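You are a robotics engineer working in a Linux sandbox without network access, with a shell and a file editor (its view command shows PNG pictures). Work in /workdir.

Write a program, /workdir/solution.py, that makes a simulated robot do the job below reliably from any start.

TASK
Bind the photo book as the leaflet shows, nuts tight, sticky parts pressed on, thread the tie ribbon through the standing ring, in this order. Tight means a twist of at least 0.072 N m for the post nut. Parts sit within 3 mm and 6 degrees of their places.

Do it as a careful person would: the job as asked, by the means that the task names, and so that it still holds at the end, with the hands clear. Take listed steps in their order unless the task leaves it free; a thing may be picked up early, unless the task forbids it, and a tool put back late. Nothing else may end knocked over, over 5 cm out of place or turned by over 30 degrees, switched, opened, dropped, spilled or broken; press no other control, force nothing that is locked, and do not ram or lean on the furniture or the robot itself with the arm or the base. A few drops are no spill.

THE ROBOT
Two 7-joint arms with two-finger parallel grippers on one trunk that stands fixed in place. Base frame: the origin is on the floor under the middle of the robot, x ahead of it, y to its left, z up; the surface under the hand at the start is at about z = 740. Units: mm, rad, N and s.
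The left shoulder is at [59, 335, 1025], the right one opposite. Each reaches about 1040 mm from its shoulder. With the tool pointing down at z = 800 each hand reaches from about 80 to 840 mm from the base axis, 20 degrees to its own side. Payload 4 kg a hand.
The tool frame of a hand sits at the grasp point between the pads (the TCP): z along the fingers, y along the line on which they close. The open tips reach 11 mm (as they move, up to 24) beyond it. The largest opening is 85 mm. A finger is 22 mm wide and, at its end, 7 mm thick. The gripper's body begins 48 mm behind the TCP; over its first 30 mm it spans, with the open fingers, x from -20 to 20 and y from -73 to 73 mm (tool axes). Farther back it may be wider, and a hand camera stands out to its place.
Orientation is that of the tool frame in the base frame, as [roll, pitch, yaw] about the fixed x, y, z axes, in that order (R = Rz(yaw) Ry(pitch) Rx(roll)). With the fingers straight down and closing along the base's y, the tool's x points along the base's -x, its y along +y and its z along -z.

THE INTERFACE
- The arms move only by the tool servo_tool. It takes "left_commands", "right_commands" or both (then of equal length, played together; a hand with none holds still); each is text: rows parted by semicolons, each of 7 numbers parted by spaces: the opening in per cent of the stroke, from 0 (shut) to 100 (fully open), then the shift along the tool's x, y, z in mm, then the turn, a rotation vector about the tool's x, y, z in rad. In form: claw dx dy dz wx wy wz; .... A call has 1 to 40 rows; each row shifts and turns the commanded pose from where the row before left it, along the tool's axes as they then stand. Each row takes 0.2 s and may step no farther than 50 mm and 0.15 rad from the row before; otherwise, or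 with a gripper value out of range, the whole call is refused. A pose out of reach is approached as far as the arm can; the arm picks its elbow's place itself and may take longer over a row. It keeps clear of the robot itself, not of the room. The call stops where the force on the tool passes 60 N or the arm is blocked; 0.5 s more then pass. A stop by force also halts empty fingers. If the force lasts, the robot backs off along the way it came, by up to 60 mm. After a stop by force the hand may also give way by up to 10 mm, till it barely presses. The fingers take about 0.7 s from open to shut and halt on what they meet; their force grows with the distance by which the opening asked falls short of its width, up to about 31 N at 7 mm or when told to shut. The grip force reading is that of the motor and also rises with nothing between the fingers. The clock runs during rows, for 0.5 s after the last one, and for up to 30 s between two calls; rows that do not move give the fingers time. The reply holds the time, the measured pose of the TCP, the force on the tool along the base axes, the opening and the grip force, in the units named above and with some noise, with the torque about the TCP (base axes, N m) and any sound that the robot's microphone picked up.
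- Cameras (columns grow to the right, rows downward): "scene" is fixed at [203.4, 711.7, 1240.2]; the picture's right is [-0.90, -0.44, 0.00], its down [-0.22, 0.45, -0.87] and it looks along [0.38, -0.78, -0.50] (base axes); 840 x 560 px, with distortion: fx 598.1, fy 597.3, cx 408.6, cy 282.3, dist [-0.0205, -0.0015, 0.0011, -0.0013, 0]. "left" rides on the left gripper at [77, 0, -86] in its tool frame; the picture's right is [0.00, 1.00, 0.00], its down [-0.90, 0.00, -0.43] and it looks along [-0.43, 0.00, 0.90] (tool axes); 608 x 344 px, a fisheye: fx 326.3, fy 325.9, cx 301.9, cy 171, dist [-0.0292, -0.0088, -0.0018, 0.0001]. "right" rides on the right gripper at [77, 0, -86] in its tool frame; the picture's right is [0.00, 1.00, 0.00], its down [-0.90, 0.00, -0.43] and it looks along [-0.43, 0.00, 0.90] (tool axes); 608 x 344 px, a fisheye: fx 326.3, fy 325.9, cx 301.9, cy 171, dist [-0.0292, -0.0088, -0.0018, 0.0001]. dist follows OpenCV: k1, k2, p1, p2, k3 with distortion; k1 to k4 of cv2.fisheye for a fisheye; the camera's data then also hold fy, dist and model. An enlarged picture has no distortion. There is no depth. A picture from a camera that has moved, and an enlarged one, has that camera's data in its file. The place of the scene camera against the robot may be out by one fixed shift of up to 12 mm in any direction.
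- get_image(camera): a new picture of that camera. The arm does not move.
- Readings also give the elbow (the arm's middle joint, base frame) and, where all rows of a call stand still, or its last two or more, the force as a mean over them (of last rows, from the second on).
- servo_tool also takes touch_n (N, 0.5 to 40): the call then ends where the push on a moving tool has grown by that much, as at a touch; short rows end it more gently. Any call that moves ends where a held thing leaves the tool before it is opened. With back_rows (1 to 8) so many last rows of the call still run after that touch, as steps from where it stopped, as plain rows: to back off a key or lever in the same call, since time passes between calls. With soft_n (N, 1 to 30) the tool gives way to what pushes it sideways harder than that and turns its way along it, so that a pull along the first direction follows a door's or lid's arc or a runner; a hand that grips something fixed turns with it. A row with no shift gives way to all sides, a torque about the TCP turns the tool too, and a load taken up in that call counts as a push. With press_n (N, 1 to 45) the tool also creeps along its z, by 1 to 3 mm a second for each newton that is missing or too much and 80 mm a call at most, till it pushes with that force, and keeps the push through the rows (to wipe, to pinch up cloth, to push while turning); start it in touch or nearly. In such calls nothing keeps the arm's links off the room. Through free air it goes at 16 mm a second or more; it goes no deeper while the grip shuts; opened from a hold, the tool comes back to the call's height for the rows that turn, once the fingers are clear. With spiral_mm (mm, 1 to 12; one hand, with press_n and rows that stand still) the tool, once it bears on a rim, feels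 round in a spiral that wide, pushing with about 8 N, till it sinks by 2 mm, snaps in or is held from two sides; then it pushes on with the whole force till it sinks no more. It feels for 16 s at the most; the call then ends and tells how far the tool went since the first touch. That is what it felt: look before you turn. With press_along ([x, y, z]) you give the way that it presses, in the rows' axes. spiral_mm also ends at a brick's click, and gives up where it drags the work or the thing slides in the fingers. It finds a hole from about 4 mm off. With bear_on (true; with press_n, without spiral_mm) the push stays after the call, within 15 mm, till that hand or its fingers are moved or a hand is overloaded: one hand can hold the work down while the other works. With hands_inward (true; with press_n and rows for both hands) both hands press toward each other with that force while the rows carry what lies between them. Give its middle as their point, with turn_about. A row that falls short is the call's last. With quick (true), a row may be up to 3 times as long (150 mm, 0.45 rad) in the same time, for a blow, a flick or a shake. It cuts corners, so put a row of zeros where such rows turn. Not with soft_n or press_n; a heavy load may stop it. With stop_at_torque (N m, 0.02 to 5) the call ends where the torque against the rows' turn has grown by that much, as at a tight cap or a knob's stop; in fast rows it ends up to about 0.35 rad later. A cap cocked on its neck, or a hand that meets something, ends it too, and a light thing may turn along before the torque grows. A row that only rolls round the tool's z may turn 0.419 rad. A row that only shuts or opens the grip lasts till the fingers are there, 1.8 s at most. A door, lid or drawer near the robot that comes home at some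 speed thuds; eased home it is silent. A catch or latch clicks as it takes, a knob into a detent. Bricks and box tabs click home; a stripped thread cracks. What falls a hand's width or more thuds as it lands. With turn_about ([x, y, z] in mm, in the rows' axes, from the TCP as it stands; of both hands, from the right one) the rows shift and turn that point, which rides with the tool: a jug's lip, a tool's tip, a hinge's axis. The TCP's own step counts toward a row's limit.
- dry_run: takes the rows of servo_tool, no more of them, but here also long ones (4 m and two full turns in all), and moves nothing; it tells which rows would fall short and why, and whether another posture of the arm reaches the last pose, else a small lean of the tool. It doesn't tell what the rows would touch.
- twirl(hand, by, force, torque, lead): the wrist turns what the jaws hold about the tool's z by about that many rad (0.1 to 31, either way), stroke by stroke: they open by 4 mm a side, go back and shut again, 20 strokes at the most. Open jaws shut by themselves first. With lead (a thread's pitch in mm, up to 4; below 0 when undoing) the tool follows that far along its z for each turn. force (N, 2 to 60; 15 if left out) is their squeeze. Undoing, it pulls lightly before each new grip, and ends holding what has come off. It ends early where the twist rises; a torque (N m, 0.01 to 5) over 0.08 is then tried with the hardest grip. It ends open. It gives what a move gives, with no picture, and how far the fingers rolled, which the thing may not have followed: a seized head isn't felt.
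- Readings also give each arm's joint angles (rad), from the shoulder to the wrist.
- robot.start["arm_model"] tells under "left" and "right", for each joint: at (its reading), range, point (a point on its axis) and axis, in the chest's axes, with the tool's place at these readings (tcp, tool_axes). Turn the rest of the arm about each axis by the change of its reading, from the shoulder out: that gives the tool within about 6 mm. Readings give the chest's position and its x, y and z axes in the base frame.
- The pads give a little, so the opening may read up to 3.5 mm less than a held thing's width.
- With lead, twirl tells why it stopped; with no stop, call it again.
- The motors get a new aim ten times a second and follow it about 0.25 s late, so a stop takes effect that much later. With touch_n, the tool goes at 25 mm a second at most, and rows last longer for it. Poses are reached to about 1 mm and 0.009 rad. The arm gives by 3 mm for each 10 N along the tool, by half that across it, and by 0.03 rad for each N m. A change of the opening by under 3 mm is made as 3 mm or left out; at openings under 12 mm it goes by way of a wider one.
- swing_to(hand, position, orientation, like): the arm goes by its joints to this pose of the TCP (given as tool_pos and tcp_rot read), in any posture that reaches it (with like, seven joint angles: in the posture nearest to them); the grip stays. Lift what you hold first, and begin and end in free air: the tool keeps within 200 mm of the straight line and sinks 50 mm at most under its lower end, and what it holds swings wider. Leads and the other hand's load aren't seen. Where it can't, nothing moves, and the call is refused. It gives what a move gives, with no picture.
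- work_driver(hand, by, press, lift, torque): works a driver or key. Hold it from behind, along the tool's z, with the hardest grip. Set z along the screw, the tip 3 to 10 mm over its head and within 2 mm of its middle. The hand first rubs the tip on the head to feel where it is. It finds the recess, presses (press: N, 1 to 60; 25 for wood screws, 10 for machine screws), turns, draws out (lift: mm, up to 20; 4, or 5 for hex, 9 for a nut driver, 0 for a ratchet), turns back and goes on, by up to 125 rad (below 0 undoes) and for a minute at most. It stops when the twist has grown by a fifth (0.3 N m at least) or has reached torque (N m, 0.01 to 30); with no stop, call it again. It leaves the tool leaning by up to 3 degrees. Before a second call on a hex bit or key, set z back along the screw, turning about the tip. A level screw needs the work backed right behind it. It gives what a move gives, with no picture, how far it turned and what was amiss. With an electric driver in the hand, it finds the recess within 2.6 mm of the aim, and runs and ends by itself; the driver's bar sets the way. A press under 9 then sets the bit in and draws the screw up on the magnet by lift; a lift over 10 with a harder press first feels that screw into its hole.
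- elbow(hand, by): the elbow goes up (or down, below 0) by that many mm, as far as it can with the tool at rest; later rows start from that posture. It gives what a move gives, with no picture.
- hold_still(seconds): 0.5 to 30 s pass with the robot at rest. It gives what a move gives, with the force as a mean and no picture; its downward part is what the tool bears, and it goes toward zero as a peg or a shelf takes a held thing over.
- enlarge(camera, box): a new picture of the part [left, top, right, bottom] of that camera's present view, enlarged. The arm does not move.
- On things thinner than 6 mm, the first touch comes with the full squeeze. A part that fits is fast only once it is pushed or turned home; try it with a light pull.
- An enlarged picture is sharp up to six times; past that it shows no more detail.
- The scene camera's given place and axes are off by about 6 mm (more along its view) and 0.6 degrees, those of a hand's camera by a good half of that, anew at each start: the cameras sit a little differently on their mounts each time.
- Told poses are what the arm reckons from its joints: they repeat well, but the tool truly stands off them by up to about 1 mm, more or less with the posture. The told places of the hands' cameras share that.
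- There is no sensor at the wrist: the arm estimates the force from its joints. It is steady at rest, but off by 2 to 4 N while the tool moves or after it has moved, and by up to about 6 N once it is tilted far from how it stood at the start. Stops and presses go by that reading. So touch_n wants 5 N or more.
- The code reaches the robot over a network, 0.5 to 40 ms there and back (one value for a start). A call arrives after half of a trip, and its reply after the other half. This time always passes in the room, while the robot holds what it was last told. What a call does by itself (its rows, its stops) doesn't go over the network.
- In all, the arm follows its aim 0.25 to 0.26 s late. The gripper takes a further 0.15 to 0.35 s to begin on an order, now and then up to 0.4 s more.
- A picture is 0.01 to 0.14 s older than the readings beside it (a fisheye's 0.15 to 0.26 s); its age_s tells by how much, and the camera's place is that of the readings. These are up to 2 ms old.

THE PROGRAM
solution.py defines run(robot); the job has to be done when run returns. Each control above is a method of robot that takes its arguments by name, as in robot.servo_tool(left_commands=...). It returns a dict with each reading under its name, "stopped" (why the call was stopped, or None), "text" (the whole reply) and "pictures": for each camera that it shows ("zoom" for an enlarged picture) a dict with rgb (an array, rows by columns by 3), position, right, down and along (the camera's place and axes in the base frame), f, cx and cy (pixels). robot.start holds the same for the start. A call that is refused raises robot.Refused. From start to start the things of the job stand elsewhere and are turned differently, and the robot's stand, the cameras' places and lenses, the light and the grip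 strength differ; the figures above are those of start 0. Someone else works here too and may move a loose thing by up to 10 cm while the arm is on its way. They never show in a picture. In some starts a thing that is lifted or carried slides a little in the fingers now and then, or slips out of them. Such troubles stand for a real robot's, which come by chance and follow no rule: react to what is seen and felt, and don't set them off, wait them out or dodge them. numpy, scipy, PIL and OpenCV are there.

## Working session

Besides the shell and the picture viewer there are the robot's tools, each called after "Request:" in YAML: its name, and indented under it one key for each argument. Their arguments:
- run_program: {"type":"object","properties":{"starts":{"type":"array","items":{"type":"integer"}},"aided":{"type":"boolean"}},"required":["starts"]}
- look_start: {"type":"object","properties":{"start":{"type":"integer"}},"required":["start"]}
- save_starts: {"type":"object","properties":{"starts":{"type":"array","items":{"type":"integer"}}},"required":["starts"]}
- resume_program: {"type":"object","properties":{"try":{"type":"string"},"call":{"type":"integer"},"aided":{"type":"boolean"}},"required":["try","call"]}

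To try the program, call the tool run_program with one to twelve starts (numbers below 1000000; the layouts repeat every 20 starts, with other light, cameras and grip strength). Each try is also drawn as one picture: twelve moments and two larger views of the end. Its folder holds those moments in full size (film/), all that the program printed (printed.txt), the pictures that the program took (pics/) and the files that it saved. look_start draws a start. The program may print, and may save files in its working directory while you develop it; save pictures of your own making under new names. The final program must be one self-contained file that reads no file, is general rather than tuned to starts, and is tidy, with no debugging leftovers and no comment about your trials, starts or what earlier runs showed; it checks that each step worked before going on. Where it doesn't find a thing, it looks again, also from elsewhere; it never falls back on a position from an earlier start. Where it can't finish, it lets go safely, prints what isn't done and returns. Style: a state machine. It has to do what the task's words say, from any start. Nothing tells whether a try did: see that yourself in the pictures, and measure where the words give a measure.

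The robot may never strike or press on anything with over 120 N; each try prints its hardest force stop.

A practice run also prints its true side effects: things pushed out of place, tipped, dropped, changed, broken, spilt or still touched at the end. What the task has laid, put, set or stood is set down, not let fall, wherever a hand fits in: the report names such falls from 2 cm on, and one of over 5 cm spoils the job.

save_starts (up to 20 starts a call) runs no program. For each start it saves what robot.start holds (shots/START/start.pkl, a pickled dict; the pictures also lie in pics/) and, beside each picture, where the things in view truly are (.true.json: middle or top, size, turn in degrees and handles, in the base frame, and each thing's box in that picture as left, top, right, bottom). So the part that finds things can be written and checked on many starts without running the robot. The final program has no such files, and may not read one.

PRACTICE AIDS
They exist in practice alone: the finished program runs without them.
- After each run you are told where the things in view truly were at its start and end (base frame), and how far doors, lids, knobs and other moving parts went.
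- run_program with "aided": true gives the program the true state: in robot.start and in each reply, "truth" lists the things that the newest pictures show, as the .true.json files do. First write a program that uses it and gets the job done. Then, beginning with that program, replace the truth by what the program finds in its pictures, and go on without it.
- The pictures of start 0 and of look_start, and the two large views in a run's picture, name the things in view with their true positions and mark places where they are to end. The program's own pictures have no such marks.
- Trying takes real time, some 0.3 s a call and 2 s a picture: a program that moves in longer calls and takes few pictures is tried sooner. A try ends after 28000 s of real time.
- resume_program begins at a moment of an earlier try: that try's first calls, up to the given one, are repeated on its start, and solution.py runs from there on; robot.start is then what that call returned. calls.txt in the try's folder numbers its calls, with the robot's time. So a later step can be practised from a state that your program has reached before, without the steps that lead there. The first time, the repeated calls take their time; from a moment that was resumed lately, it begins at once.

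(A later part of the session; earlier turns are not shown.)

```bash
cd /workdir; cat src/c_measure.py src/d_parts.py
```

```text
# ---------------------------------------------------------------- measuring in pictures

HOLE_RADIUS = 3.1
HOLE_SPACING = 38.0


def table_grey(views):
    """The chroma of the table, which is the commonest of the nearly grey ones."""
    colours = np.concatenate([cv2.blur(view.rgb, (5, 5))[::4, ::4].reshape(-1, 3) for view in views])
    shades = chroma(colours[(colours.max(1) < 248) & (colours.min(1) > 70)])
    counts, reds, blues = np.histogram2d(*shades.T, bins=(50, 36), range=((-0.2, 0.3), (-0.2, 0.16)))
    if counts.sum() < 100:
        raise Trouble("the table does not show")
    red, blue = np.unravel_index(ndimage.gaussian_filter(counts, 1).argmax(), counts.shape)
    return np.median(shades[np.linalg.norm(shades - (reds[red], blues[blue]), axis=1) < 0.03], 0)


def disc(diameter):
    size = 2 * round(diameter / 2) + 1
    return cv2.getStructuringElement(cv2.MORPH_ELLIPSE, (size, size))


def solid(view, tint, gaps, lines=0.0):
    """The mask of a tint with narrow gaps closed and thin lines left out; both widths are in mm."""
    pixels_per_mm = view.focus / np.linalg.norm(view.middle - view.eye)
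    closed = cv2.morphologyEx(view.mask(tint), cv2.MORPH_CLOSE, disc(gaps * pixels_per_mm))
    return cv2.morphologyEx(closed, cv2.MORPH_OPEN, disc(lines * pixels_per_mm))


def patches(view, mask, z, least, most=math.inf):
    """The connected parts of a mask whose area lies between two bounds, as one point per square mm."""
    points = grid_on(level(*view.middle[:2], z), 1.2 * view.radius, 1.0)
    count, labels, sizes, _ = cv2.connectedComponentsWithStats((view.sample(points, mask) > 0.5).astype(np.uint8))
    return [points[labels == k] for k in range(1, count) if least <= sizes[k, cv2.CC_STAT_AREA] <= most]


def peaks(strength, offsets, favour=1.0):
    """For each row, where between the offsets its most favoured peak lies, and how high that is."""
    summits = strength * (strength == ndimage.maximum_filter1d(strength, 3, axis=1))
    rows, best = np.arange(len(strength)), (summits * favour)[:, 1:-1].argmax(1) + 1
    before, top, after = (strength[rows, best + k] for k in (-1, 0, 1))
    between = np.clip(0.5 * (after - before) / np.maximum(2 * top - before - after, 1e-6), -1, 1)
    return offsets[best] + between * (offsets[1] - offsets[0]), top


def robust_solve(matrix, wanted, scale, prior=1e-3):
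    """Least squares that gives little weight to rows that miss by much more than the scale."""
    weights = np.ones(len(wanted))
    for widening in (4, 2, 1, 1, 1):
        weighted = matrix.T * weights
        solution = np.linalg.solve(weighted @ matrix + np.eye(matrix.shape[1]) * prior, weighted @ wanted)
        misses = wanted - matrix @ solution
        weights = 1 / (1 + (misses / (scale * widening)) ** 2) ** 2
    return solution, misses


def fit_hole(view, plane):
    """The middle of the hole that lies near the origin of a plane, or None."""
    spokes, radii = around(40), np.arange(1.4, 5.2, 0.08)
    for _ in range(3):
        colours = view.sample(apply(plane, radii[None, :, None] * spokes[:, None]))
        face = np.median(colours[:, -8:].reshape(-1, 3), 0)
        unlike = np.minimum(np.linalg.norm(colours - face, axis=2), 0.45 * np.linalg.norm(face))
        brink, _ = peaks(-ndimage.gaussian_filter1d(unlike, 2, axis=1, order=1, mode="nearest"), radii)
        (x, y, radius), misses = robust_solve(np.c_[spokes[:, :2], np.ones(len(spokes))], brink, 0.15)
        plane = plane @ shift(x, y, 0)
    round_enough = abs(radius - HOLE_RADIUS) < 0.5 and np.mean(abs(misses) < 0.2) > 0.7
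    return place(plane) if round_enough else None


def find_holes(view, plane, half):
    """The middles of the binding holes in a square of a plane."""
    step = 0.7
    points = grid_on(plane, half, step)
    picture = np.log(cv2.GaussianBlur(view.sample(points), (0, 0), 0.8) + 15)

    def at_radius(radius, count):
        return [np.roll(picture, np.round(spoke[:2] * radius / step).astype(int), (0, 1)) for spoke in around(count)]

    def distance(a, b):
        return cv2.transform(cv2.absdiff(a, b), np.ones((1, 3)))

    border = at_radius(4.9, 10)
    face = sum(border) / len(border)
    score = (np.min([distance(inner, face) for inner in at_radius(1.9, 6)], 0)
             - np.max([distance(outer, face) for outer in border], 0))
    spots = (score > 0.25) & (score == cv2.dilate(score, np.ones((9, 9), np.uint8)))
    holes = [fit_hole(view, pose_of(plane[:3, :3], point)) for point in points[spots]]
    return [hole for hole in holes if hole is not None]


def hole_pairs(holes, within=1.2):
    return [(a, b) for a, b in itertools.combinations(range(len(holes)), 2)
            if abs(np.linalg.norm(holes[a] - holes[b]) - HOLE_SPACING) < within]


def calibrate(arm, views, middle):
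    """Finds how a camera really sits on its hand, from the same holes seen from several sides."""
    holes, sightings = [], []
    for index, view in enumerate(views):
        found = find_holes(view, level(*middle), 170)
        for hole in (found[k] for k in set(itertools.chain(*hole_pairs(found, 2.5)))):
            same = [k for k, known in enumerate(holes) if gap(hole, known) < 15]
            if not same:
                holes.append(hole)
            sightings.append((index, same[0] if same else len(holes) - 1, *view.project(hole)))
    sightings = np.array(sightings).reshape(-1, 4)
    counts = np.bincount(sightings[:, 1].astype(int), minlength=len(holes))
    sightings = sightings[counts[sightings[:, 1].astype(int)] >= 3]
    if len(sightings) < 16:
        raise Trouble(f"the {arm.side} camera sees too few holes to measure itself by")
    in_view, of_hole = sightings[:, :2].astype(int).T
    pairs = np.array([pair for pair in hole_pairs(holes, 2.5) if counts[list(pair)].min() >= 3], int).reshape(-1, 2)
    expected = np.array([4, 4, 6, 0.008, 0.008, 0.008, 0.004, 0.7])

    def misses(unknowns):
        mount = unknowns * expected
        arm.mount, arm.zoom = nudge(mount[:6]), 1 + mount[6]
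        points = np.concatenate([view.on_plane(sightings[in_view == k, 2:], middle[2] + mount[7])[:, :2]
                                 for k, view in enumerate(views)])
        means = np.stack([np.bincount(of_hole, points[:, k], len(holes)) for k in (0, 1)], 1) / counts[:, None]
        spacings = np.linalg.norm(means[pairs[:, 0]] - means[pairs[:, 1]], axis=1)
        return np.r_[(points - means[of_hole]).ravel() / 0.15, (spacings - HOLE_SPACING) / 0.03, unknowns]

    solution = optimize.least_squares(misses, np.zeros(8), loss="soft_l1", diff_step=None).x
    if np.median(abs(misses(solution))) > 2:
        arm.mount, arm.zoom = np.eye(4), 1.0
        raise Trouble(f"the pictures of the {arm.side} camera do not agree")
    return solution * expected, np.sqrt(np.mean(misses(solution)[:2 * len(sightings)] ** 2)) * 0.15, len(sightings), len(pairs)


# An edge is a row of: a point, the way to search across it, its own direction, the depth of the
# side face below it, and how far it lies from other edges that could be mistaken for it.

def edge_rows(points, across, along, depth=0.0, room=99.0):
    count = len(points)
    return np.c_[points, np.broadcast_to(across, (count, 3)), np.broadcast_to(along, (count, 3)),
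                 np.broadcast_to(depth, count), np.broadcast_to(room, count)]


def polygon(corners, z, depth, step=2.0, room=99.0):
    """The edges along an anticlockwise outline of a top face."""
    corners = np.c_[np.array(corners, float), np.full(len(corners), z)]
    sides = []
    for start, end in zip(corners, np.roll(corners, -1, 0)):
        count, along = max(1, round(np.linalg.norm(end - start) / step)), unit(end - start)
        points = start + np.outer((np.arange(count) + 0.5) / count, end - start)
        sides.append(edge_rows(points, np.cross(along, UP), along, depth, room))
    return np.concatenate(sides)


def rectangle(length, width, z, depth, step=2.0, middle=(0, 0), room=99.0):
    corners = np.array([(1, 1), (-1, 1), (-1, -1), (1, -1)]) * (length / 2, width / 2) + middle
    return polygon(corners, z, depth, step, room)


def circle(middle, radius, inward=False, count=24, room=99.0):
    spokes = around(count)
    return edge_rows(middle + radius * spokes, -spokes if inward else spokes, np.cross(UP, spokes), 0, room)


def cylinder_sides(eye, foot, radius, heights):
    """The two lines in which an upright cylinder shows against what is behind it, searched from outside."""
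    sideways = unit(np.cross(UP, eye - foot))
    return np.concatenate([edge_rows(foot + sign * radius * sideways + np.outer(heights, UP), -sign * sideways, UP)
                           for sign in (1, -1)])


def edge_sightings(view, edges, pose, reach):
    """Searches across edges for the first change of colour.

    Each find gives a row: how a shift and a turn of the pose move the edge in the picture, how far
    it has to move, and the contrast.
    """
    if callable(edges):
        edges = edges(apply(inverse(pose), view.eye))
    points, across = apply(pose, edges[:, :3]), edges[:, 3:6] @ pose[:3, :3].T
    sight = view.eye - points
    side_seen = edges[:, 9] * (sight * across).sum(1) / np.maximum(sight @ pose[:3, 2], 1)
    usable = (view.shows(points + reach * across) & view.shows(points - reach * across)
              & (side_seen < 0.4) & (reach <= edges[:, 10]))
    if not usable.any():
        return np.zeros((0, 8))
    edges, points, across = edges[usable], points[usable], across[usable]
    along, offsets = edges[:, 6:9] @ pose[:3, :3].T, np.linspace(-reach, reach, 41)
    lines = points[:, None] + offsets[None, :, None] * across[:, None]
    colours = sum(view.sample(lines + k * along[:, None]) for k in (-0.25, 0, 0.25)) / 3
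    blur = max(1.0, np.linalg.norm(sight, axis=1).mean() / view.focus / (offsets[1] - offsets[0]))
    slopes = ndimage.gaussian_filter1d(colours, blur, axis=1, order=1, mode="nearest") * blur
    strength = np.linalg.norm(slopes - 0.5 * slopes.mean(2, keepdims=True), axis=2)
    strength *= 100 / (colours[:, :3].mean((1, 2))[:, None] + 30)
    crossed = np.cumsum(np.maximum(strength - 0.6, 0), 1) / blur
    found, contrast = peaks(strength, offsets, np.exp(-0.5 * (offsets / reach) ** 2 - crossed / 12))
    normals = unit(np.cross(points + found[:, None] * across - view.eye, along))
    local = normals @ pose[:3, :3]
    return np.c_[local, np.cross(edges[:, :3], local), ((view.eye - points) * normals).sum(1), contrast]


def leeway(x, y, z, roll, pitch, yaw):
    """How far a guessed pose may be off, in mm and degrees along its own axes."""
    return np.maximum([x, y, z, *np.radians([roll, pitch, yaw])], 1e-6)


LYING = leeway(10, 10, 0, 0, 0, 20)
LYING_AT_ANY_HEIGHT = leeway(10, 10, 5, 0, 0, 20)
ANY_WAY = leeway(10, 10, 5, 10, 10, 20)
BETWEEN_PADS = leeway(3, 0.5, 1, 0.5, 2, 0.3)


def fit_edges(views, edges, guess, freedom=LYING, reaches=(4, 2, 1)):
    """Moves a pose until the edges lie on those in the pictures. Also tells the share that then does."""
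    pose, moved = guess, np.zeros(6)
    for reach in reaches:
        rows = np.concatenate([edge_sightings(view, edges, pose, reach) for view in views])
        clear = rows[rows[:, 7] > 1.0]
        if len(clear) < 8:
            return pose, 0.0
        moved, misses = robust_solve(clear[:, :6], clear[:, 6] + clear[:, :6] @ moved, 0.1 + reach / 6,
                                     (0.3 + reach / 5) ** 2 / freedom ** 2)
        pose = guess @ nudge(moved)
    return pose, np.sum(abs(misses) < 0.35) / len(rows)


def clearest(views, edges, poses, slack=0.4):
    """Of several poses, the one at which the edges show most clearly, give or take some slack."""
    scores = np.zeros(len(poses))
    for view in views:
        rows = edges(apply(inverse(poses[len(poses) // 2]), view.eye)) if callable(edges) else edges
        axes = poses[:, :3, :3].transpose(0, 2, 1)
        points, across = rows[:, :3] @ axes + poses[:, None, :3, 3], rows[:, 3:6] @ axes
        before, beyond = view.sample(points - slack * across), view.sample(points + slack * across)
        change = beyond - before
        contrast = np.linalg.norm(change - 0.5 * change.mean(2, keepdims=True), axis=2) / (before.mean(2) + beyond.mean(2) + 60)
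        scores += (contrast / (contrast + 0.06) * view.shows(points)).mean(1)
    return poses[scores.argmax()]


def best_cover(view, mask, edges, poses, slack):
    """Of several poses, the one at which a mask best fills the edges and ends at them, and how well."""
    probes = np.r_[edges[:, :3] - slack * edges[:, 3:6], edges[:, :3] + slack * edges[:, 3:6]]
    points = probes @ poses[:, :3, :3].transpose(0, 2, 1) + poses[:, None, :3, 3]
    inside, outside = np.split(view.sample(points, cv2.GaussianBlur(mask, (0, 0), 2)), 2, 1)
    scores = (inside - outside).mean(1)
    return poses[scores.argmax()], scores.max()


def distance_outside(view, tint):
    """For each pixel, how many mm it lies outside the things of a tint."""
    inside = ndimage.binary_fill_holes(solid(view, tint, 3) > 0.5).astype(np.uint8)
    pixels = cv2.distanceTransform(1 - inside, cv2.DIST_L2, 5) - cv2.distanceTransform(inside, cv2.DIST_L2, 5)
    return cv2.GaussianBlur(pixels, (0, 0), 1) * (np.linalg.norm(view.middle - view.eye) / view.focus)


def fit_body(views, body, guesses):
    """The pose at which a body just fits into its silhouettes, and the share that does in the worst view.

    A body is a list of balls: their tint, their middles and their radius.
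    """
    maps = [[distance_outside(view, tint) for tint, _, _ in body] for view in views]

    def misses(moved, guess):
        pose, rows = guess @ nudge(moved), []
        for view, distances in zip(views, maps):
            for (_, points, radius), distance in zip(body, distances):
                pixels = view.project(apply(pose, points))
                rows.append(np.maximum(ndimage.map_coordinates(distance, pixels.T[::-1], float, 1, "nearest") + radius, 0))
        return np.concatenate(rows)

    fits = [(optimize.least_squares(misses, np.zeros(6), args=(guess,), loss="soft_l1", f_scale=0.4, max_nfev=30,
                                    x_scale=(1, 1, 1, 0.1, 0.1, 0.1), ftol=1e-3), guess) for guess in guesses]
    fit, guess = min(fits, key=lambda pair: pair[0].cost)
    return guess @ nudge(fit.x), (fit.fun.reshape(len(views), -1) < 0.9).mean(1).min()


# ---------------------------------------------------------------- the parts

# A part's origin is the middle of its underside. Its x runs along the book from the posts to the
# tags. The jig's origin is that of the back cover lying in it.

RACK = 754.0
JIG_HEIGHT = 790.0
JIG_FLOOR = -38.0
JIG_BASE = shift(0, -40, JIG_FLOOR)
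POSTS = np.array([(-44, 19, 0), (-44, -19, 0)], float)
POST_TOP = 38.0
HOOP_HEIGHT = 12.0
NUT_HEIGHT = 11.0

ANY = (-9.0, 9.0)
GREY = Tint((-0.05, 0.05), (-0.04, 0.04), 0.3)
WOOD = Tint((0.05, 0.7), (-0.46, -0.11))
BRASS = Tint((-0.1, 0.8), (-9.0, -0.46))
PINK = Tint((-0.14, 0.5), (0.045, 0.24), 0.45)
PALE = Tint((-0.2, 0.55), (0.025, 0.3), 0.6)
CREAM = Tint((-0.16, 0.09), (-0.13, 0.02), 0.55)
RED = Tint((0.55, 9.0), (-0.1, 0.5))
GREEN = Tint((-0.6, -0.12), (-0.4, -0.1), 0.3)
BLUE = Tint((-0.5, -0.08), (0.1, 0.6))
YELLOW = Tint((-0.3, 0.13), (-9.0, -0.28))
PURPLE = Tint((-0.04, 0.5), (0.24, 9.0))
ORANGE = Tint((0.13, 0.7), (-0.7, -0.29))
TEAL = Tint((-9.0, -0.35), (-0.2, 0.2))


def holes_at(x, z):
    return np.concatenate([circle((x, y, z), HOLE_RADIUS, inward=True) for y in POSTS[:, 1]])


def page_edges():
    """The outline of a page; beside the photo it must not be taken for the photo's own."""
    edges = np.r_[rectangle(108, 58, 2, 2), holes_at(-44, 2)]
    edges[edges[:, 0] > -32, 10] = 1.0
    return edges


def heart_corners():
    lobe = [(7.5 + 7.5 * math.cos(a), 5.5 + 7.5 * math.sin(a)) for a in np.radians(np.arange(-45, 166, 15))]
    return [(0, -13)] + lobe + [(-x, y) for x, y in reversed(lobe)]


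def post_edges(posts, lowest):
    """The edges of posts from a height up, as seen from an eye."""
    heights = np.arange(max(lowest, POST_TOP - 16), POST_TOP - 1.4, 1.0)
    tips = [circle(post + POST_TOP * UP, 1.5, room=1.3) for post in posts]
    return lambda eye: np.concatenate(tips + [cylinder_sides(eye, post, 2.5, heights) for post in posts])


JIG_EDGES = rectangle(190, 210, JIG_FLOOR - 1, 11, 4, (0, -40))
TAG_EDGES = np.r_[polygon([(35, 11), (26, 20), (-35, 20), (-35, -20), (26, -20), (35, -11)], 1.5, 1.5),
                  circle((24, 0, 1.8), 7, inward=True)]
GREEN_TAG_EDGES = np.r_[TAG_EDGES[TAG_EDGES[:, 0] > 9], rectangle(39.4, 36, 1.5, 0, middle=(-13.3, 0))]
COVER_EDGES = rectangle(108, 58, 3, 3)
NUT_EDGES = np.r_[circle((0, 0, NUT_HEIGHT), 2.8, inward=True), circle((0, 0, NUT_HEIGHT), 6.7, room=1.2)]
HOOP = around(24)[:, [0, 2, 1]] * 8 + HOOP_HEIGHT * UP

COVER_BODY = [(PINK, rectangle(107, 57, 2.6, 0, 8)[:, :3], 0.6),
              (BRASS, lattice(-44, POSTS[:, 1], np.arange(5, 36.1, 2.5)), 2.5)]
RING_BODY = [(BRASS, np.concatenate([rectangle(20, 20, z, 0, 2.5)[:, :3] for z in (1, 2)]), 1.2)]
NUT_BODY = [(BRASS, np.concatenate([around(16) * radius + z * UP for radius, z in ((5.3, 0.5), (7.1, 4), (7.1, 10))]), 0.7)]


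@dataclasses.dataclass(frozen=True, eq=False)
class Part:
    """What a part looks like and how it is taken."""

    name: str
    tint: Tint
    spot: Callable
    radius: float
    thickness: float
    width: float
    grip: tuple
    edges: np.ndarray = None
    body: list = None
    holes: float = 0.0


def spot_jig(view):
    """Where a wide view shows a wooden plate of the size of the jig's base, or None."""
    for patch in patches(view, solid(view, WOOD, 4, 8), JIG_HEIGHT + JIG_FLOOR, 25000, 46000):
        middle, sides, angle = cv2.minAreaRect(patch[:, :2].astype(np.float32))
        if abs(min(sides) - 190) < 14 and abs(max(sides) - 210) < 14:
            yaw = math.radians(angle + (90 if sides[0] > sides[1] else 0))
            return level(*middle, JIG_HEIGHT + JIG_FLOOR, wrap(yaw + math.pi / 2, math.pi) - math.pi / 2) @ inverse(JIG_BASE)
    return None


def face_points(part):
    """Points at which a sheet shows its own colour: between its holes and along its sides."""
    sides = lattice(span(-part.holes or 8, 4), (-27.5, 27.5), part.thickness)
    return np.r_[lattice(part.holes + span(6, 3), span(10, 4), part.thickness), sides]


def spot_sheets(part, view):
    holes = find_holes(view, level(*view.middle[:2], RACK + part.thickness), view.radius)
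    for a, b in hole_pairs(holes, 2.5):
        x, y, _ = holes[b] - holes[a]
        yaw = wrap(math.atan2(y, x), math.pi) - math.pi / 2
        poses = [level(*(holes[a] + holes[b])[:2] / 2, RACK, way) @ shift(-part.holes, 0, 0) for way in (yaw, yaw + math.pi)]
        shares = [view.share(part.tint, apply(pose, face_points(part))) for pose in poses[:2 if part.holes else 1]]
        if max(shares) > 0.6:
            yield poses[np.argmax(shares)]


def spot_shapes(part, view):
    mask, edges = solid(view, part.tint, 4, 4), part.edges[::2]
    size = np.ptp(edges[:, :2], axis=0).prod()
    for patch in patches(view, mask, RACK + part.thickness, 0.22 * size, 1.8 * size):
        leeway = part.radius / 2
        poses = variations(level(*patch.mean(0)[:2], RACK), x=span(leeway, leeway / 9), y=span(leeway, leeway / 9),
                           yaw=span(math.pi, 0.12))
        pose, _ = best_cover(view, mask, edges, poses, 3)
        pose, score = best_cover(view, mask, edges, variations(pose, x=span(4, 1), y=span(4, 1), yaw=span(0.14, 0.02)), 1.5)
        if score > 0.3:
            yield pose


def spot_brass(part, view):
    for patch in patches(view, solid(view, BRASS, 4, 7), RACK - 3, 110, 700):
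        red, blue, _ = np.median(view.sample(patch[None], view.tints)[0], 0) - (*view.arm.grey, 0)
        print("   brass", patch.mean(0), len(patch), round(red, 2), round(blue, 2))
        if (blue < -0.7 and len(patch) < 330) == (part is NUT):
            yield level(*patch.mean(0) - part.thickness / 2 * UP)


def page(name, tint):
    return Part(f"{name} page", tint, spot_sheets, 70, 2, 58, (-40, 0, -2.5), page_edges(), holes=-44)


PAGES = [page("blue", BLUE), page("yellow", YELLOW), page("purple", PURPLE), page("orange", ORANGE), page("teal", TEAL)]
SPACER = Part("spacer", CREAM, spot_sheets, 45, 3, 58, (0, 0, -2), np.r_[rectangle(20, 58, 3, 3), holes_at(0, 3)])
FRONT_COVER = Part("front cover", PINK, spot_sheets, 70, 3, 58, (-40, 0, -2), np.r_[COVER_EDGES, holes_at(-44, 3)], holes=-44)
BACK_COVER = Part("back cover", PINK, spot_shapes, 80, 3, 43, (-44, 0, 16), COVER_EDGES, COVER_BODY)
GREEN_TAG = Part("green tag", GREEN, spot_shapes, 55, 1.5, 40, (28, 0, -2.5), GREEN_TAG_EDGES)
WHITE_TAG = Part("white tag", PALE, spot_shapes, 55, 1.5, 40, (23, 0, -2.5), TAG_EDGES)
HEART = Part("heart", RED, spot_shapes, 30, 4, 26, (0, 0, 0.8), polygon(heart_corners(), 4, 4, 1))
RING = Part("standing ring", BRASS, spot_brass, 32, 3, 2.2, (0, 0, 4), body=RING_BODY)
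NUT = Part("nut", BRASS, spot_brass, 28, NUT_HEIGHT, 15, (0, 0, 2), NUT_EDGES, NUT_BODY)
```

```bash
cd /workdir; for f in dev/h.py dev/x0.py dev/x1.py dev/x2.py dev/x3.py dev/x4.py dev/lib.py dev/vm.py tmp/m.py tmp/s1.py dev/mounts.py; do echo "#### $f"; cat $f; done
```

```text
#### dev/h.py
import sys, pickle, time
np.set_printoptions(precision=2, suppress=True, linewidth=200)
LOG = []
_look = Arm.look
def look(self, point, radius, tag=""):
    v = _look(self, point, radius)
    LOG.append(dict(rgb=v.rgb.astype(np.uint8), f=v.told_focus, cx=v.centre[0], cy=v.centre[1], position=v.told[:3, 3], right=v.told[:3, 0], down=v.told[:3, 1], along=v.told[:3, 2],
                    cam=self.side, tag=tag or sys._getframe(1).f_code.co_name, mount=self.mount, zoom=self.zoom, width=self.width, point=np.array(point), marks=[]))
    v.log = LOG[-1]
    return v
Arm.look = look
_fit = fit_edges
def fit_edges(views, edges, pose, *a, **k):
    p, s = _fit(views, edges, pose, *a, **k)
    for v in views:
        if hasattr(v, "log"): v.log["marks"].append(v.project(apply(p, (edges(apply(inverse(p), v.eye)) if callable(edges) else edges)[:, :3])))
    return p, s
def show(p): return "%s rpy %s" % (place(p), np.degrees(Rotation.from_matrix(p[:3, :3]).as_euler("xyz")))
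def state(a, what=""):
    r = a.link.readings
    print(what, a.side, "t", r["time_s"], place(a.pose), "F", a.reading("force"), "w", a.width, "g", a.reading("gripper_force"), r["stopped"], *[l for l in r["text"].split("\n") if "sound" in l or "heard" in l])
def dev(f):
    def run(robot):
        sys.stdout = open("out.txt", "w")
        try: f(robot)
        except Exception:
            import traceback; traceback.print_exc(file=sys.stdout)
        finally:
            pickle.dump(LOG, open("log.pkl", "wb")); sys.stdout.flush()
    return run
_call = Link.call
def call(self, control, **k):
    r = _call(self, control, **k)
    if r.get("stopped"):
        side = "left" if "left_commands" in k or k.get("hand") == "left" else "right"
        print("   STOP", control, r["stopped"][:150], r.get(side + "_tool_pos"), r.get(side + "_force"), r.get(side + "_joint angles"))
    for l in r.get("text", "").split("\n"):
        if "out of reach" in l: print("   SHORT", l[:250])
        if "sound" in l or "heard" in l or "microphone" in l: print("   SOUND", l[:200])
    return r
Link.call = call
#### dev/x0.py
def survey(arm, C):
    vs = []
    for yaw, el, d in ((0, 65, 330), (45, 80, 260), (90, 65, 260), (90, 90, 330), (135, 70, 260), (180, 80, 260)):
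        arm.travel(arm.viewpoint(C, d, arm.sign * math.radians(yaw), math.radians(el))); arm.wait()
        vs.append(arm.look(C, 170))
    print(calibrate(arm, vs, C)); print(repr(arm.mount.round(5).tolist()), arm.zoom)
def over(arm, P, r, yaw, d=170):
    arm.travel(arm.viewpoint(P, d, yaw, math.radians(88))); arm.wait()
    return arm.look(P, r)
def take(arm, pose, at, width, flip, below=2.5, lean=0.0, squeeze=None):
    grip = pinch(np.array(at) - (0, 0, below), math.pi if flip else 0, width, lean)
    arm.opening = width + 14
    arm.travel(raised(pose @ grip, 25)); arm.go(pose @ grip, pace=10); state(arm, "at grip")
    arm.jaws(0 if squeeze is None else width - squeeze); state(arm, "closed")
    hold = inverse(arm.pose) @ pose
    arm.go(raised(arm.pose, 30), pace=10); arm.wait(); state(arm, "lifted")
    return hold
def inhand(arm, hold, edges, at, r, v=None, free=BETWEEN_PADS):
    v = v or arm.look(apply(arm.pose @ hold, at), r)
    p, s = fit_edges([v], edges, v.tool @ hold, free, (3, 2, 1, 1))
    print("  in hand: share %.2f" % s, show(inverse(v.tool @ hold) @ p))
    return inverse(v.tool) @ p
def press(arm, P, yaw, force, width=0):
    arm.opening = width
    g = pinch(P, yaw, width)
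    arm.travel(raised(g, 20)); arm.go(raised(g, 2), pace=6)
    r = arm.wait(10, press_n=force); arm.forget_aim(); state(arm, "pressed")
    arm.go(raised(g, 25), pace=10)
def posts(v, book, z):
    p = clearest([v], post_edges(z + 1), variations(book, x=span(5, 0.4), y=span(4, 0.4)))
    p, s = fit_edges([v], post_edges(z + 1), p, leeway(3, 3, 0.7, 0.5, 0, 1), (1.2, 1.2, 1.2))
    print("  posts %.2f" % s, show(p @ shift(-44, 0, 38))); return p
def stack(arm, pose, edges, at, flip, book, x, z):
    hx = -44 - x
    yaw = heading(pose) + (math.pi if flip else 0)
    v = over(arm, place(pose), 70 if x == 0 else 45, yaw)
    p, s = fit_edges([v], edges, pose, LYING, (3, 2, 1)); print("part", show(p), s)
    hold = take(arm, p, (at, 0, 0), 58, flip, squeeze=6)
    hold = inhand(arm, hold, edges, (hx, 0, 0), 45)
    goal = book @ shift(x, 0, 0) @ inverse(hold)
    arm.travel(raised(goal, POST_TOP + 6) @ shift(28, 0, 0)); arm.wait()
    v = arm.look(apply(arm.pose @ hold, (hx, 0, 0)), 45); hold = inhand(arm, hold, edges, (hx, 0, 0), 45, v)
    book = posts(v, book, z); flat = level(*place(book), heading(book))
    goal = flat @ shift(x, 0, 0) @ inverse(hold)
    for h in (6, 4.5, 3, 1.5):
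        arm.go(raised(goal, POST_TOP + h), pace=10); print("  err", place(arm.pose) - place(raised(goal, POST_TOP + h)), end="")
    print()
    arm.go(raised(goal, POST_TOP - 5), pace=1, touch_n=6); arm.wait(); state(arm, "on posts"); inhand(arm, hold, edges, (hx, 0, 0), 45)
    arm.go(raised(goal, max(z + 3.5, 12)), pace=4); state(arm, "down")
    arm.jaws(66); arm.go(raised(goal, POST_TOP + 25), pace=10)
    v = over(arm, apply(book, (-44 if x else -20, 0, z)), 45 if x else 80, yaw, 150)
    p, s = fit_edges([v], edges, flat @ shift(x, 0, z), leeway(2, 2, 2, 2, 2, 2), (2, 1, 1)); print("  lies %.2f" % s, show(inverse(flat) @ p))
    return posts(v, book, z + 3)
def rest(arm): arm.travel(level(430, arm.sign * 330, 930, arm.sign * 1.57) @ FINGERS_DOWN)
#### dev/x1.py
@dev
def run(robot):
    link = Link(robot); L, R = Arm(link, "left"), Arm(link, "right")
    T = {t["name"]: t for t in robot.start["truth"]}
    tp = lambda n: level(*T[n]["centre"][:2], RACK, math.radians(T[n]["yaw"]))
    for a in (R, L): link.call("swing_to", hand=a.side, position=[470, a.sign * 260, 1050], orientation=[math.pi, 0, math.pi], like=[-0.5, 0.5, -1.1, 1.45, 0.45, 1.45, 2.55])
    CL = np.array(T["blue photo page"]["centre"]) + [0, 65, 0]; CR = np.array(T["heart sticker"]["centre"]) + [83, 0, 0]
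    survey(L, CL); L.travel(level(400, 330, 1000, 1.57) @ FINGERS_DOWN); survey(R, CR)
    jig = level(*((CL + CR)[:2] / 2 + [83, 0]), JIG_HEIGHT, -math.pi / 2)
    v = over(R, apply(jig, (0, -40, JIG_FLOOR)), 150, -math.pi / 2, 300)
    jig, s = fit_edges([v], JIG_EDGES, jig, leeway(30,30,0,0,0,10), (30, 15, 6, 3, 1.5)); print("jig", show(jig), s)
    v = over(R, place(tp("green cover tag")), 50, -math.pi / 2)
    p, s = fit_edges([v], GLUE_TAG_EDGES, tp("green cover tag")); print("tag", show(p), s)
    hold = take(R, p, (-20, 0, 0), 40, False, squeeze=4)
    hold = inhand(R, hold, GLUE_TAG_EDGES, (0, 0, 0), 50)
    goal = jig @ shift(45, 0, -1.35) @ inverse(hold)
    R.travel(raised(goal, 25), 860); R.wait(); inhand(R, hold, GLUE_TAG_EDGES, (0, 0, 0), 50)
    [R.go(raised(goal, h), pace=5) for h in (12, 8, 5, 3.5)]; state(R, "release"); R.jaws(46); R.go(raised(R.pose, 40), pace=10)
    v = over(R, apply(jig, (20, 0, 0)), 70, -math.pi / 2)
    p, s = fit_edges([v], GLUE_TAG_EDGES, jig @ shift(45, 0, -1.5)); print("tag in jig", show(inverse(jig) @ p), s)
    v = over(R, place(tp("back cover")), 70, -math.pi / 2)
    p, s = fit_edges([v], COVER_EDGES, tp("back cover")); print("cover", show(p), s)
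    hold = take(R, p, (-44, 0, 15), 43, True, below=0)
    hold = inhand(R, hold, COVER_EDGES, (0, 0, 0), 70, free=leeway(2,1,1,0.3,1,3))
    goal = jig @ inverse(hold)
    R.travel(raised(goal, 25), 870); R.wait(); inhand(R, hold, COVER_EDGES, (0, 0, 0), 70)
    [R.go(raised(goal, h), pace=5) for h in (16, 13, 10)]; R.go(raised(goal, -5), pace=2, touch_n=5); state(R, "down"); inhand(R, hold, COVER_EDGES, (0, 0, 0), 70)
    R.jaws(55); R.go(raised(R.pose, 50), pace=10)
    v = over(R, apply(jig, (10, 0, 0)), 75, -math.pi / 2)
    p, s = fit_edges([v], COVER_EDGES, jig); print("cover in jig", show(inverse(jig) @ p), s)

    press(R, apply(jig, (30, 0, 3)), -math.pi / 2, 25); R.opening = 85
    books = {}
    for a in (R, L):
        v = over(a, apply(jig, (-30, 0, 0)), 75, a.sign * math.pi / 2)
        p, s = fit_edges([v], COVER_EDGES, jig, leeway(3, 3, 2, 1, 1, 2)); print("cover in jig", a.side, show(p), s); books[a] = posts(v, p, 3)
        rest(a)
    spacers = [t for t in robot.start["truth"] if t["name"] == "spacer strip"]
    for k, n in enumerate(["blue photo page", "yellow photo page", "purple photo page", "orange photo page", "teal photo page", "front cover"]):
        print("=====", n)
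        books[L] = stack(L, tp(n), PAGE_EDGES, -40, True, books[L], 0, 3 + 5 * k); rest(L)
        if k < 5:
            t = spacers[k]
            books[R] = stack(R, level(*t["centre"][:2], RACK, math.radians(t["yaw"])), SPACER_EDGES, 0, False, books[R], -44, 5.5 + 5 * k); rest(R)
    over(L, apply(jig, (0, 0, 30)), 75, math.pi / 2)
    P = apply(jig, (-35, -29, 20)); L.travel(L.viewpoint(P, 230, 0, math.radians(8)), 900); L.wait(); L.look(P, 30); L.look(P + [0, -50, 0], 40); rest(L)
    print(repr(jig.round(5).tolist()), [b.round(5).tolist() for b in books.values()])
#### dev/x2.py
def ribbon_ends(v, P):
    pts = grid_on(level(P[0], P[1], 740.5), 70, 0.4); c = v.sample(pts)
    m = ((c[..., 1] - c[..., 2]) / (c.sum(2) + 30) > 0.08) & (c[..., 1] > 0.85 * c[..., 0])
    n, lab = cv2.connectedComponents(m.astype(np.uint8)); out = []
    for k in range(1, n):
        q = pts[lab == k]
        if len(q) > 500:
            x0 = np.sort(q[:, 0])[5]; out.append((x0, [q[(q[:, 0] > x0 + a) & (q[:, 0] < x0 + a + 4), 1].mean() for a in (0, 15, 30)]))
    return out
def sideview(L, P, yaw=90, sl=25, r=45):
    L.travel(L.viewpoint(P, 260, math.radians(yaw), math.radians(sl))); L.wait(); return L.look(P, r)
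@dev
def run(robot):
    link, L, R = resumed(robot); R.opening = 85; R.wall = -694
    L.move(raised(L.pose, 40) @ shift(40, 0, 0)); rest(L)
    P = np.array([765, -95, 740.])
    R.travel(R.viewpoint(P, 200, math.pi, math.radians(88))); R.wait(); v = R.look(P, 70)
    ends = ribbon_ends(v, P); print(ends)
    x0, ys = min(ends, key=lambda e: e[0])
    lean = math.radians(20)
    def corner(p, lean): return level(*p, math.pi) @ FINGERS_DOWN @ turn(0, lean, 0) @ shift(11, 0, -tip_reach(2))
    p = np.array([x0 + 18, ys[1], 740.])
    g = corner(p, lean); print(show(g), apply(g, (-11, 0, 24)), apply(g, (11, 0, 24)), apply(g, (0, 0, -310)))
    R.opening = 14; R.travel(raised(g, 20)); R.go(raised(g, 3), pace=5); R.go(raised(g, -5), pace=1, touch_n=5); state(R, "touch"); print(apply(R.pose, (-11, 0, 24)))
    R.wait(4, press_n=8); R.opening = 0; R.wait(8, press_n=8); R.forget_aim(); state(R, "shut"); print(apply(R.pose, (-11, 0, 24)))
    R.go(raised(g, 30), pace=5); state(R, "up"); R.wait()
    R.go(raised(corner(p - (50, 0, 0), lean), 92), pace=10); state(R, "up")
    Q = p + (-50, 0, 92); sideview(L, Q, -85, 12, 30)
    for k in range(2): link.call("hold_still", seconds=10); L.look(Q, 30)
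    for a in (15, 10, 5, 0, 20):
        R.go(raised(corner(p - (50, 0, 0), math.radians(a)), 92), pace=10); R.wait(); L.look(Q, 30)
#### dev/x3.py
def ribbon_ends(v, P):
    pts = grid_on(level(P[0], P[1], 740.5), 70, 0.4); c = v.sample(pts)
    m = ((c[..., 1] - c[..., 2]) / (c.sum(2) + 30) > 0.08) & (c[..., 1] > 0.85 * c[..., 0])
    n, lab = cv2.connectedComponents(m.astype(np.uint8)); out = []
    for k in range(1, n):
        q = pts[lab == k]
        if len(q) > 500:
            x0 = np.sort(q[:, 0])[5]; out.append((x0, [q[(q[:, 0] > x0 + a) & (q[:, 0] < x0 + a + 4), 1].mean() for a in (0, 15, 30)]))
    return out
def corner(p, lean): return level(*p, math.pi) @ FINGERS_DOWN @ turn(0, math.radians(lean), 0) @ shift(11, 0, -tip_reach(2))
def front(p, lean=52): return level(*p, 0) @ FINGERS_DOWN @ turn(0, -math.radians(lean), 0) @ shift(0, 0, -tip_reach(2))
@dev
def run(robot):
    link, L, R = resumed(robot); R.opening = 85; R.wall = -694
    L.move(raised(L.pose, 40) @ shift(40, 0, 0)); rest(L)
    P = np.array([765, -95, 740.]); H = np.array([636.2, -128.9, 832.5])
    R.travel(R.viewpoint(P, 200, math.pi, math.radians(88))); R.wait(); v = R.look(P, 70)
    ends = ribbon_ends(v, P); print(ends)
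    x0, ys = min(ends, key=lambda e: e[1][0])
    p = np.array([x0 + 21, ys[1], 740.])
    g = corner(p, 25)
    R.opening = 14; R.travel(raised(g, 20)); R.go(raised(g, 3), pace=5); R.go(raised(g, -5), pace=1, touch_n=5); state(R, "touch"); print(apply(R.pose, (-11, 0, 24)))
    R.wait(4, press_n=8); R.opening = 0; R.wait(8, press_n=8); R.forget_aim(); state(R, "shut"); print(apply(R.pose, (-11, 0, 24)))
    R.go(raised(g, 30), pace=5); state(R, "up"); R.wait()
    L.travel(front(H + (-70, 0, 30))); print(L.reading('joint angles'))
    R.go(raised(g, 100), pace=10); R.go(corner(H + (50, 0, 0), 10), pace=10); state(R, "up")
    Q = H + (10, 0, 0); L.opening = 60
    L.move(L.viewpoint(Q, 200, math.radians(-35), math.radians(20))); L.wait(); L.look(Q + (25, 0, 0), 35)
    for x in (32, 32, 26, 20, 14, 9, 4.5, 4.5):
        R.go(corner(H + (x, 0, 1.5), 10), pace=3); R.wait(); L.look(Q, 32)
    L.opening = 22; w = front(H + (-40, 0, 2)); L.move(w); L.wait(); L.look(H, 25); print(L.reading("joint angles"))
    L.go(front(H + (-8.5, 0, 2)), pace=4); L.wait(); L.look(H, 25); state(L, "B"); R.look(H, 40)
    L.jaws(0); L.look(H, 25); state(L, "B"); R.jaws(20); R.look(H, 40)
    R.go(corner(H + (15, 0, 15), 10), corner(H + (15, 0, 80), 10), pace=8); R.wait(); R.look(H, 40)
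    R.opening = 85; Q = H + (-30, 0, -10)
    R.travel(R.viewpoint(Q, 200, math.radians(-225), math.radians(45))); R.wait(); R.look(Q, 80)
    for x in (-20, -60, -110):
        L.go(front(H + (x, 0, 2)), pace=5); L.wait(); state(L, "pull"); R.look(Q, 100)
    L.go(front(H + (-130, 0, 0), 20), front(H + (-130, 0, -72), 0), pace=6); state(L, "down"); R.look(Q, 140)
    L.jaws(25); L.go(raised(L.pose, 120)); link.call("hold_still", seconds=5); R.look(Q, 140); rest(L); rest(R)
#### dev/x4.py
def ribbon_ends(v, P):
    pts = grid_on(level(P[0], P[1], 740.5), 70, 0.4); c = v.sample(pts)
    m = ((c[..., 1] - c[..., 2]) / (c.sum(2) + 30) > 0.08) & (c[..., 1] > 0.85 * c[..., 0])
    n, lab = cv2.connectedComponents(m.astype(np.uint8)); out = []
    for k in range(1, n):
        q = pts[lab == k]
        if len(q) > 500:
            x0 = np.sort(q[:, 0])[5]; out.append((x0, [q[(q[:, 0] > x0 + a) & (q[:, 0] < x0 + a + 4), 1].mean() for a in (0, 25, 30)]))
    return out
def corner(p, lean): return level(*p, math.pi) @ FINGERS_DOWN @ turn(0, math.radians(lean), 0) @ shift(11, 0, -tip_reach(2))
@dev
def run(robot):
    link = Link(robot); L, R = Arm(link, "left"), Arm(link, "right")
    T = {t["name"]: t for t in robot.start["truth"]}
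    J = np.array(T["heart sticker"]["centre"]) + [165, 248, 0]; R.wall = J[1] - 600
    rest(L); P = np.array([J[0] + 130, J[1], 740.]); Q = P + (-45, -16, 92)
    L.travel(L.viewpoint(Q, 260, math.radians(-80), math.radians(12)))
    for lean, mode in ((0, 0), (0, 1), (6, 0), (6, 1), (12, 0), (12, 1), (16, 0), (16, 1), (20, 0), (20, 1)):
        R.opening = 85; R.travel(R.viewpoint(P, 200, math.pi, math.radians(88))); R.wait(); v = R.look(P, 70)
        x0, ys = min(ribbon_ends(v, P), key=lambda e: e[1][0]); print(lean, mode, x0, np.array(ys))
        p = np.array([x0 + 24, ys[1], 740.]); g = corner(p, lean)
        R.opening = 16; R.travel(raised(g, 20)); R.go(raised(g, 3), pace=5); R.go(raised(g, -5), pace=1, touch_n=5); print(apply(R.pose, (-11, 0, 24)))
        if mode: R.wait(4, press_n=8); R.opening = 0; R.wait(8, press_n=8); R.forget_aim()
        else: R.go(raised(R.pose, -1.5)); R.jaws(0)
        state(R, "shut"); print(apply(R.pose, (-11, 0, 24)))
        R.go(raised(g, 30), pace=5); R.go(raised(g, 92), corner(Q, lean), pace=10); R.wait(); L.look(Q, 35, "%d %d" % (lean, mode))
        link.call("hold_still", seconds=8); R.go(corner(Q + (-20, 0, 0), max(lean - 8, 0)), pace=4); R.wait(); L.look(Q + (-20, 0, 0), 35)
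        R.go(raised(g, 60), raised(g, 2), pace=8); R.jaws(16); R.go(raised(g, 30))
#### dev/lib.py
import sys,os,pickle,glob,time; sys.path.insert(0,'/workdir/dev')
for f in sorted(glob.glob('/workdir/src/*.py')): exec(compile(open(f).read(),f,'exec'))
from data import *; from view import sheet
np.set_printoptions(precision=2,suppress=True,linewidth=200)
def draw(view,items,scale=1):
    im=np.ascontiguousarray(np.clip(view.rgb,0,255).astype(np.uint8))
    if scale!=1: im=cv2.resize(im,None,fx=scale,fy=scale,interpolation=cv2.INTER_CUBIC)
    for pts,col in items:
        for u in view.project(np.array(pts).reshape(-1,3)):
            if np.all(np.abs(u)<5000): cv2.circle(im,tuple(int(round(x*8)) for x in (u+0.5)*scale-0.5),8,col,-1,cv2.LINE_AA,3)
    return im
def ortho(v,plane,half,step,grid=10):
    im=v.sample(grid_on(plane,half,step)); im=np.ascontiguousarray(im.transpose(1,0,2)[::-1].clip(0,255).astype(np.uint8))
    if grid:
        for k in np.arange(-(half//grid)*grid,half,grid):
            for l in np.arange(-(half//grid)*grid,half,grid):
                cv2.drawMarker(im,(int(round((k+half)/step)),im.shape[0]-1-int(round((l+half)/step))),(0,0,255) if k or l else (0,255,0),cv2.MARKER_CROSS,7)
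    return im
class FakeLink:
    def __init__(s,i=5): s.readings=pickle.load(open(f'/workdir/shots/{i}/start.pkl','rb'))
_FL=FakeLink()
def arms(i):
    M=pickle.load(open('/workdir/tmp/mounts.pkl','rb')); out={}
    for h in ('left','right'):
        a=Arm(_FL,h); a.mount,a.zoom=M[i,h]; out[h]=a
    return out
def views(i,tag,h):
    a=arms(i)[h]; T={t['name']:t for t in truth(i)}
    C=np.array(T['blue photo page']['centre'])+[0,65,0] if h=='left' else np.array(T['heart sticker']['centre'])+[83,-20,0]
    a.grey=table_grey([View(p,a,C,190) for p in tagged(survey(i),'cal',h)]); return [View(p,a,C,190) for p in tagged(survey(i),tag,h)]
def runlog(r): return pickle.load(open(glob.glob(f"/workdir/runs/{r}*/log.pkl")[0],'rb'))
def lv(p):
    a=Arm(_FL,p['cam']); a.mount,a.zoom=p['mount'],p['zoom']; a.grey=p.get('grey',a.grey); v=View(p,a,p['point'],p.get('radius',50)); v.width=p['width']; return v
def show(p): return "%s rpy %s" % (place(p), np.degrees(Rotation.from_matrix(p[:3, :3]).as_euler("xyz")))
#### dev/vm.py
"""vm.py RUN cols size idx|tag ... : pictures of a run's log with their fitted marks"""
import sys,glob,pickle; sys.path.insert(0,'/workdir/dev')
import numpy as np, cv2
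from view import sheet
def marked(p):
    im=np.ascontiguousarray(p['rgb'])
    for m in p.get('marks',[])[-3:]:
        for u in m.reshape(-1,2):
            if np.all(np.abs(u)<5000): cv2.circle(im,tuple(int(round(x*8)) for x in u),8,(0,255,0),-1,cv2.LINE_AA,3)
    return im
if __name__=="__main__":
    ims=[];lab=[]
    for r in sys.argv[1].split(','):
        L=pickle.load(open(glob.glob(f"/workdir/runs/{r}*/log.pkl")[0],'rb')); ids=[]
        for a in sys.argv[4:]:
            if ':' in a: ids+=list(range(len(L)))[slice(*[int(x) if x else None for x in a.split(':')])]
            elif a.lstrip('-').isdigit(): ids.append(int(a)%len(L))
            else: ids+=[i for i,p in enumerate(L) if p['tag']==a]
        for i in ids: ims.append(marked(L[i])); lab.append(f"{r} {i} {L[i]['tag']}")
    sheet(ims,'/workdir/tmp/a.png',int(sys.argv[2]),int(sys.argv[3]),lab)
#### tmp/m.py
MOUNTS = {'left': ([[0.999963, 0.008521, -0.000722, 1.518647], [-0.008521, 0.999963, -0.0008, -0.032932], [0.000715, 0.000806, 0.999999, -5.339251], [0.0, 0.0, 0.0, 1.0]], 0.996103568106594), 'right': ([[0.999979, 0.00635, -0.001192, -3.509003], [-0.006347, 0.999978, 0.002079, -2.886031], [0.001205, -0.002071, 0.999997, 6.331102], [0.0, 0.0, 0.0, 1.0]], 0.9993814850345935)}
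MODEL = {'left': {'at': [0.09477, 0.32655, -0.5229, 1.47393, 0.16319, 1.38352, 2.51589], 'range': [[-3.05433, 3.05433], [-2.19911, 2.19911], [-3.05433, 3.05433], [0.03491, 2.53073], [-3.05433, 3.05433], [-2.04204, 2.04204], [-3.05433, 3.05433]], 'point': [[60.0, 330.0, -128.4], [60.5, 335.4, 0.0], [128.3, 335.3, 199.3], [192.0, 323.7, 399.5], [354.6, 198.6, 362.0], [438.9, 137.6, 342.4], [438.9, 137.3, 175.0]], 'axis': [[0.0, 0.0, -1.0], [0.0946, 0.9955, 0.0], [0.3194, -0.0304, 0.9471], [0.5528, 0.8178, -0.1602], [0.797, -0.575, -0.185], [0.585, 0.811, -0.0005], [0.0007, -0.0012, -1.0]], 'slides': [False, False, False, False, False, False, False], 'tcp': [439.0, 137.1, 32.9], 'tool_axes': [[-1.0, -0.0008, -0.0007], [-0.0008, 1.0, -0.0012], [0.0007, -0.0012, -1.0]]}, 'right': {'at': [0.6531, 0.50405, 1.15139, 1.49487, -0.46094, 1.43937, -2.62969], 'range': [[-3.05433, 3.05433], [-2.19911, 2.19911], [-3.05433, 3.05433], [0.03491, 2.53073], [-3.05433, 3.05433], [-2.04204, 2.04204], [-3.05433, 3.05433]], 'point': [[60.0, -330.0, -128.4], [63.3, -334.3, 0.0], [147.8, -277.6, 184.2], [231.0, -210.7, 365.6], [413.8, -306.6, 335.8], [505.5, -357.8, 322.0], [505.8, -357.8, 154.6]], 'axis': [[0.0, 0.0, 1.0], [-0.6077, 0.7942, 0.0], [-0.3836, -0.2935, -0.8756], [0.3876, 0.8094, -0.4411], [-0.8649, 0.4849, 0.1297], [0.489, 0.8723, 0.0], [-0.0013, 0.0007, 1.0]], 'slides': [False, False, False, False, False, False, False], 'tcp': [505.9, -357.9, 12.5], 'tool_axes': [[-1.0, -0.0009, -0.0013], [-0.0009, 1.0, -0.0007], [0.0013, -0.0007, -1.0]]}}
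def resumed(robot):
    robot.start.setdefault("arm_model", MODEL)
    link = Link(robot); L, R = Arm(link, "left"), Arm(link, "right")
    for a in (L, R): a.mount, a.zoom = np.array(MOUNTS[a.side][0]), MOUNTS[a.side][1]
    return link, L, R
#### tmp/s1.py
exec(open('/workdir/dev/lib.py').read())
N={'blue page':'blue photo page','yellow page':'yellow photo page','purple page':'purple photo page','orange page':'orange photo page','teal page':'teal photo page','spacer':'spacer strip','green tag':'green cover tag','white tag':'white cover tag','heart':'heart sticker'}
for i in range(20):
    T=truth(i); out=[]
    for h,parts in (('left',PAGES+[FRONT_COVER]),('right',[SPACER,BACK_COVER,GREEN_TAG,WHITE_TAG,HEART,RING])):
        v=views(i,'cal',h)[3]
        for p in parts:
            t0=time.time(); c=list(p.spot(p,v)); ts=[t for t in T if t['name']==N.get(p.name,p.name)]; e=[]
            for q in c:
                if not ts: e.append('?'); continue
                t=min(ts,key=lambda t:gap(t['centre'],place(q))); d=gap(t['centre'],place(q)); a=np.degrees(wrap(heading(q)-np.radians(t['yaw'])))
                e.append('.' if d<3 and abs(a)<4 else '(%d,%d)'%(d,a))
            out.append(p.name[:7]+':'+''.join(e))
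    print(i,' '.join(out))
#### dev/mounts.py
import sys,glob,pickle
L=pickle.load(open(glob.glob(f"/workdir/runs/{sys.argv[1]}*/log.pkl")[0],'rb')); M={p['cam']:(p['mount'].round(6).tolist(),float(p['zoom'])) for p in L}
print("MOUNTS =",M)
st=int(glob.glob(f"/workdir/runs/{sys.argv[1]}*")[0].split('start')[1])%20
print("MODEL =",pickle.load(open(f'/workdir/shots/{st}/start.pkl','rb'))['arm_model'])
print('''def resumed(robot):
    robot.start.setdefault("arm_model", MODEL)
    link = Link(robot); L, R = Arm(link, "left"), Arm(link, "right")
    for a in (L, R): a.mount, a.zoom = np.array(MOUNTS[a.side][0]), MOUNTS[a.side][1]
    return link, L, R''')
```

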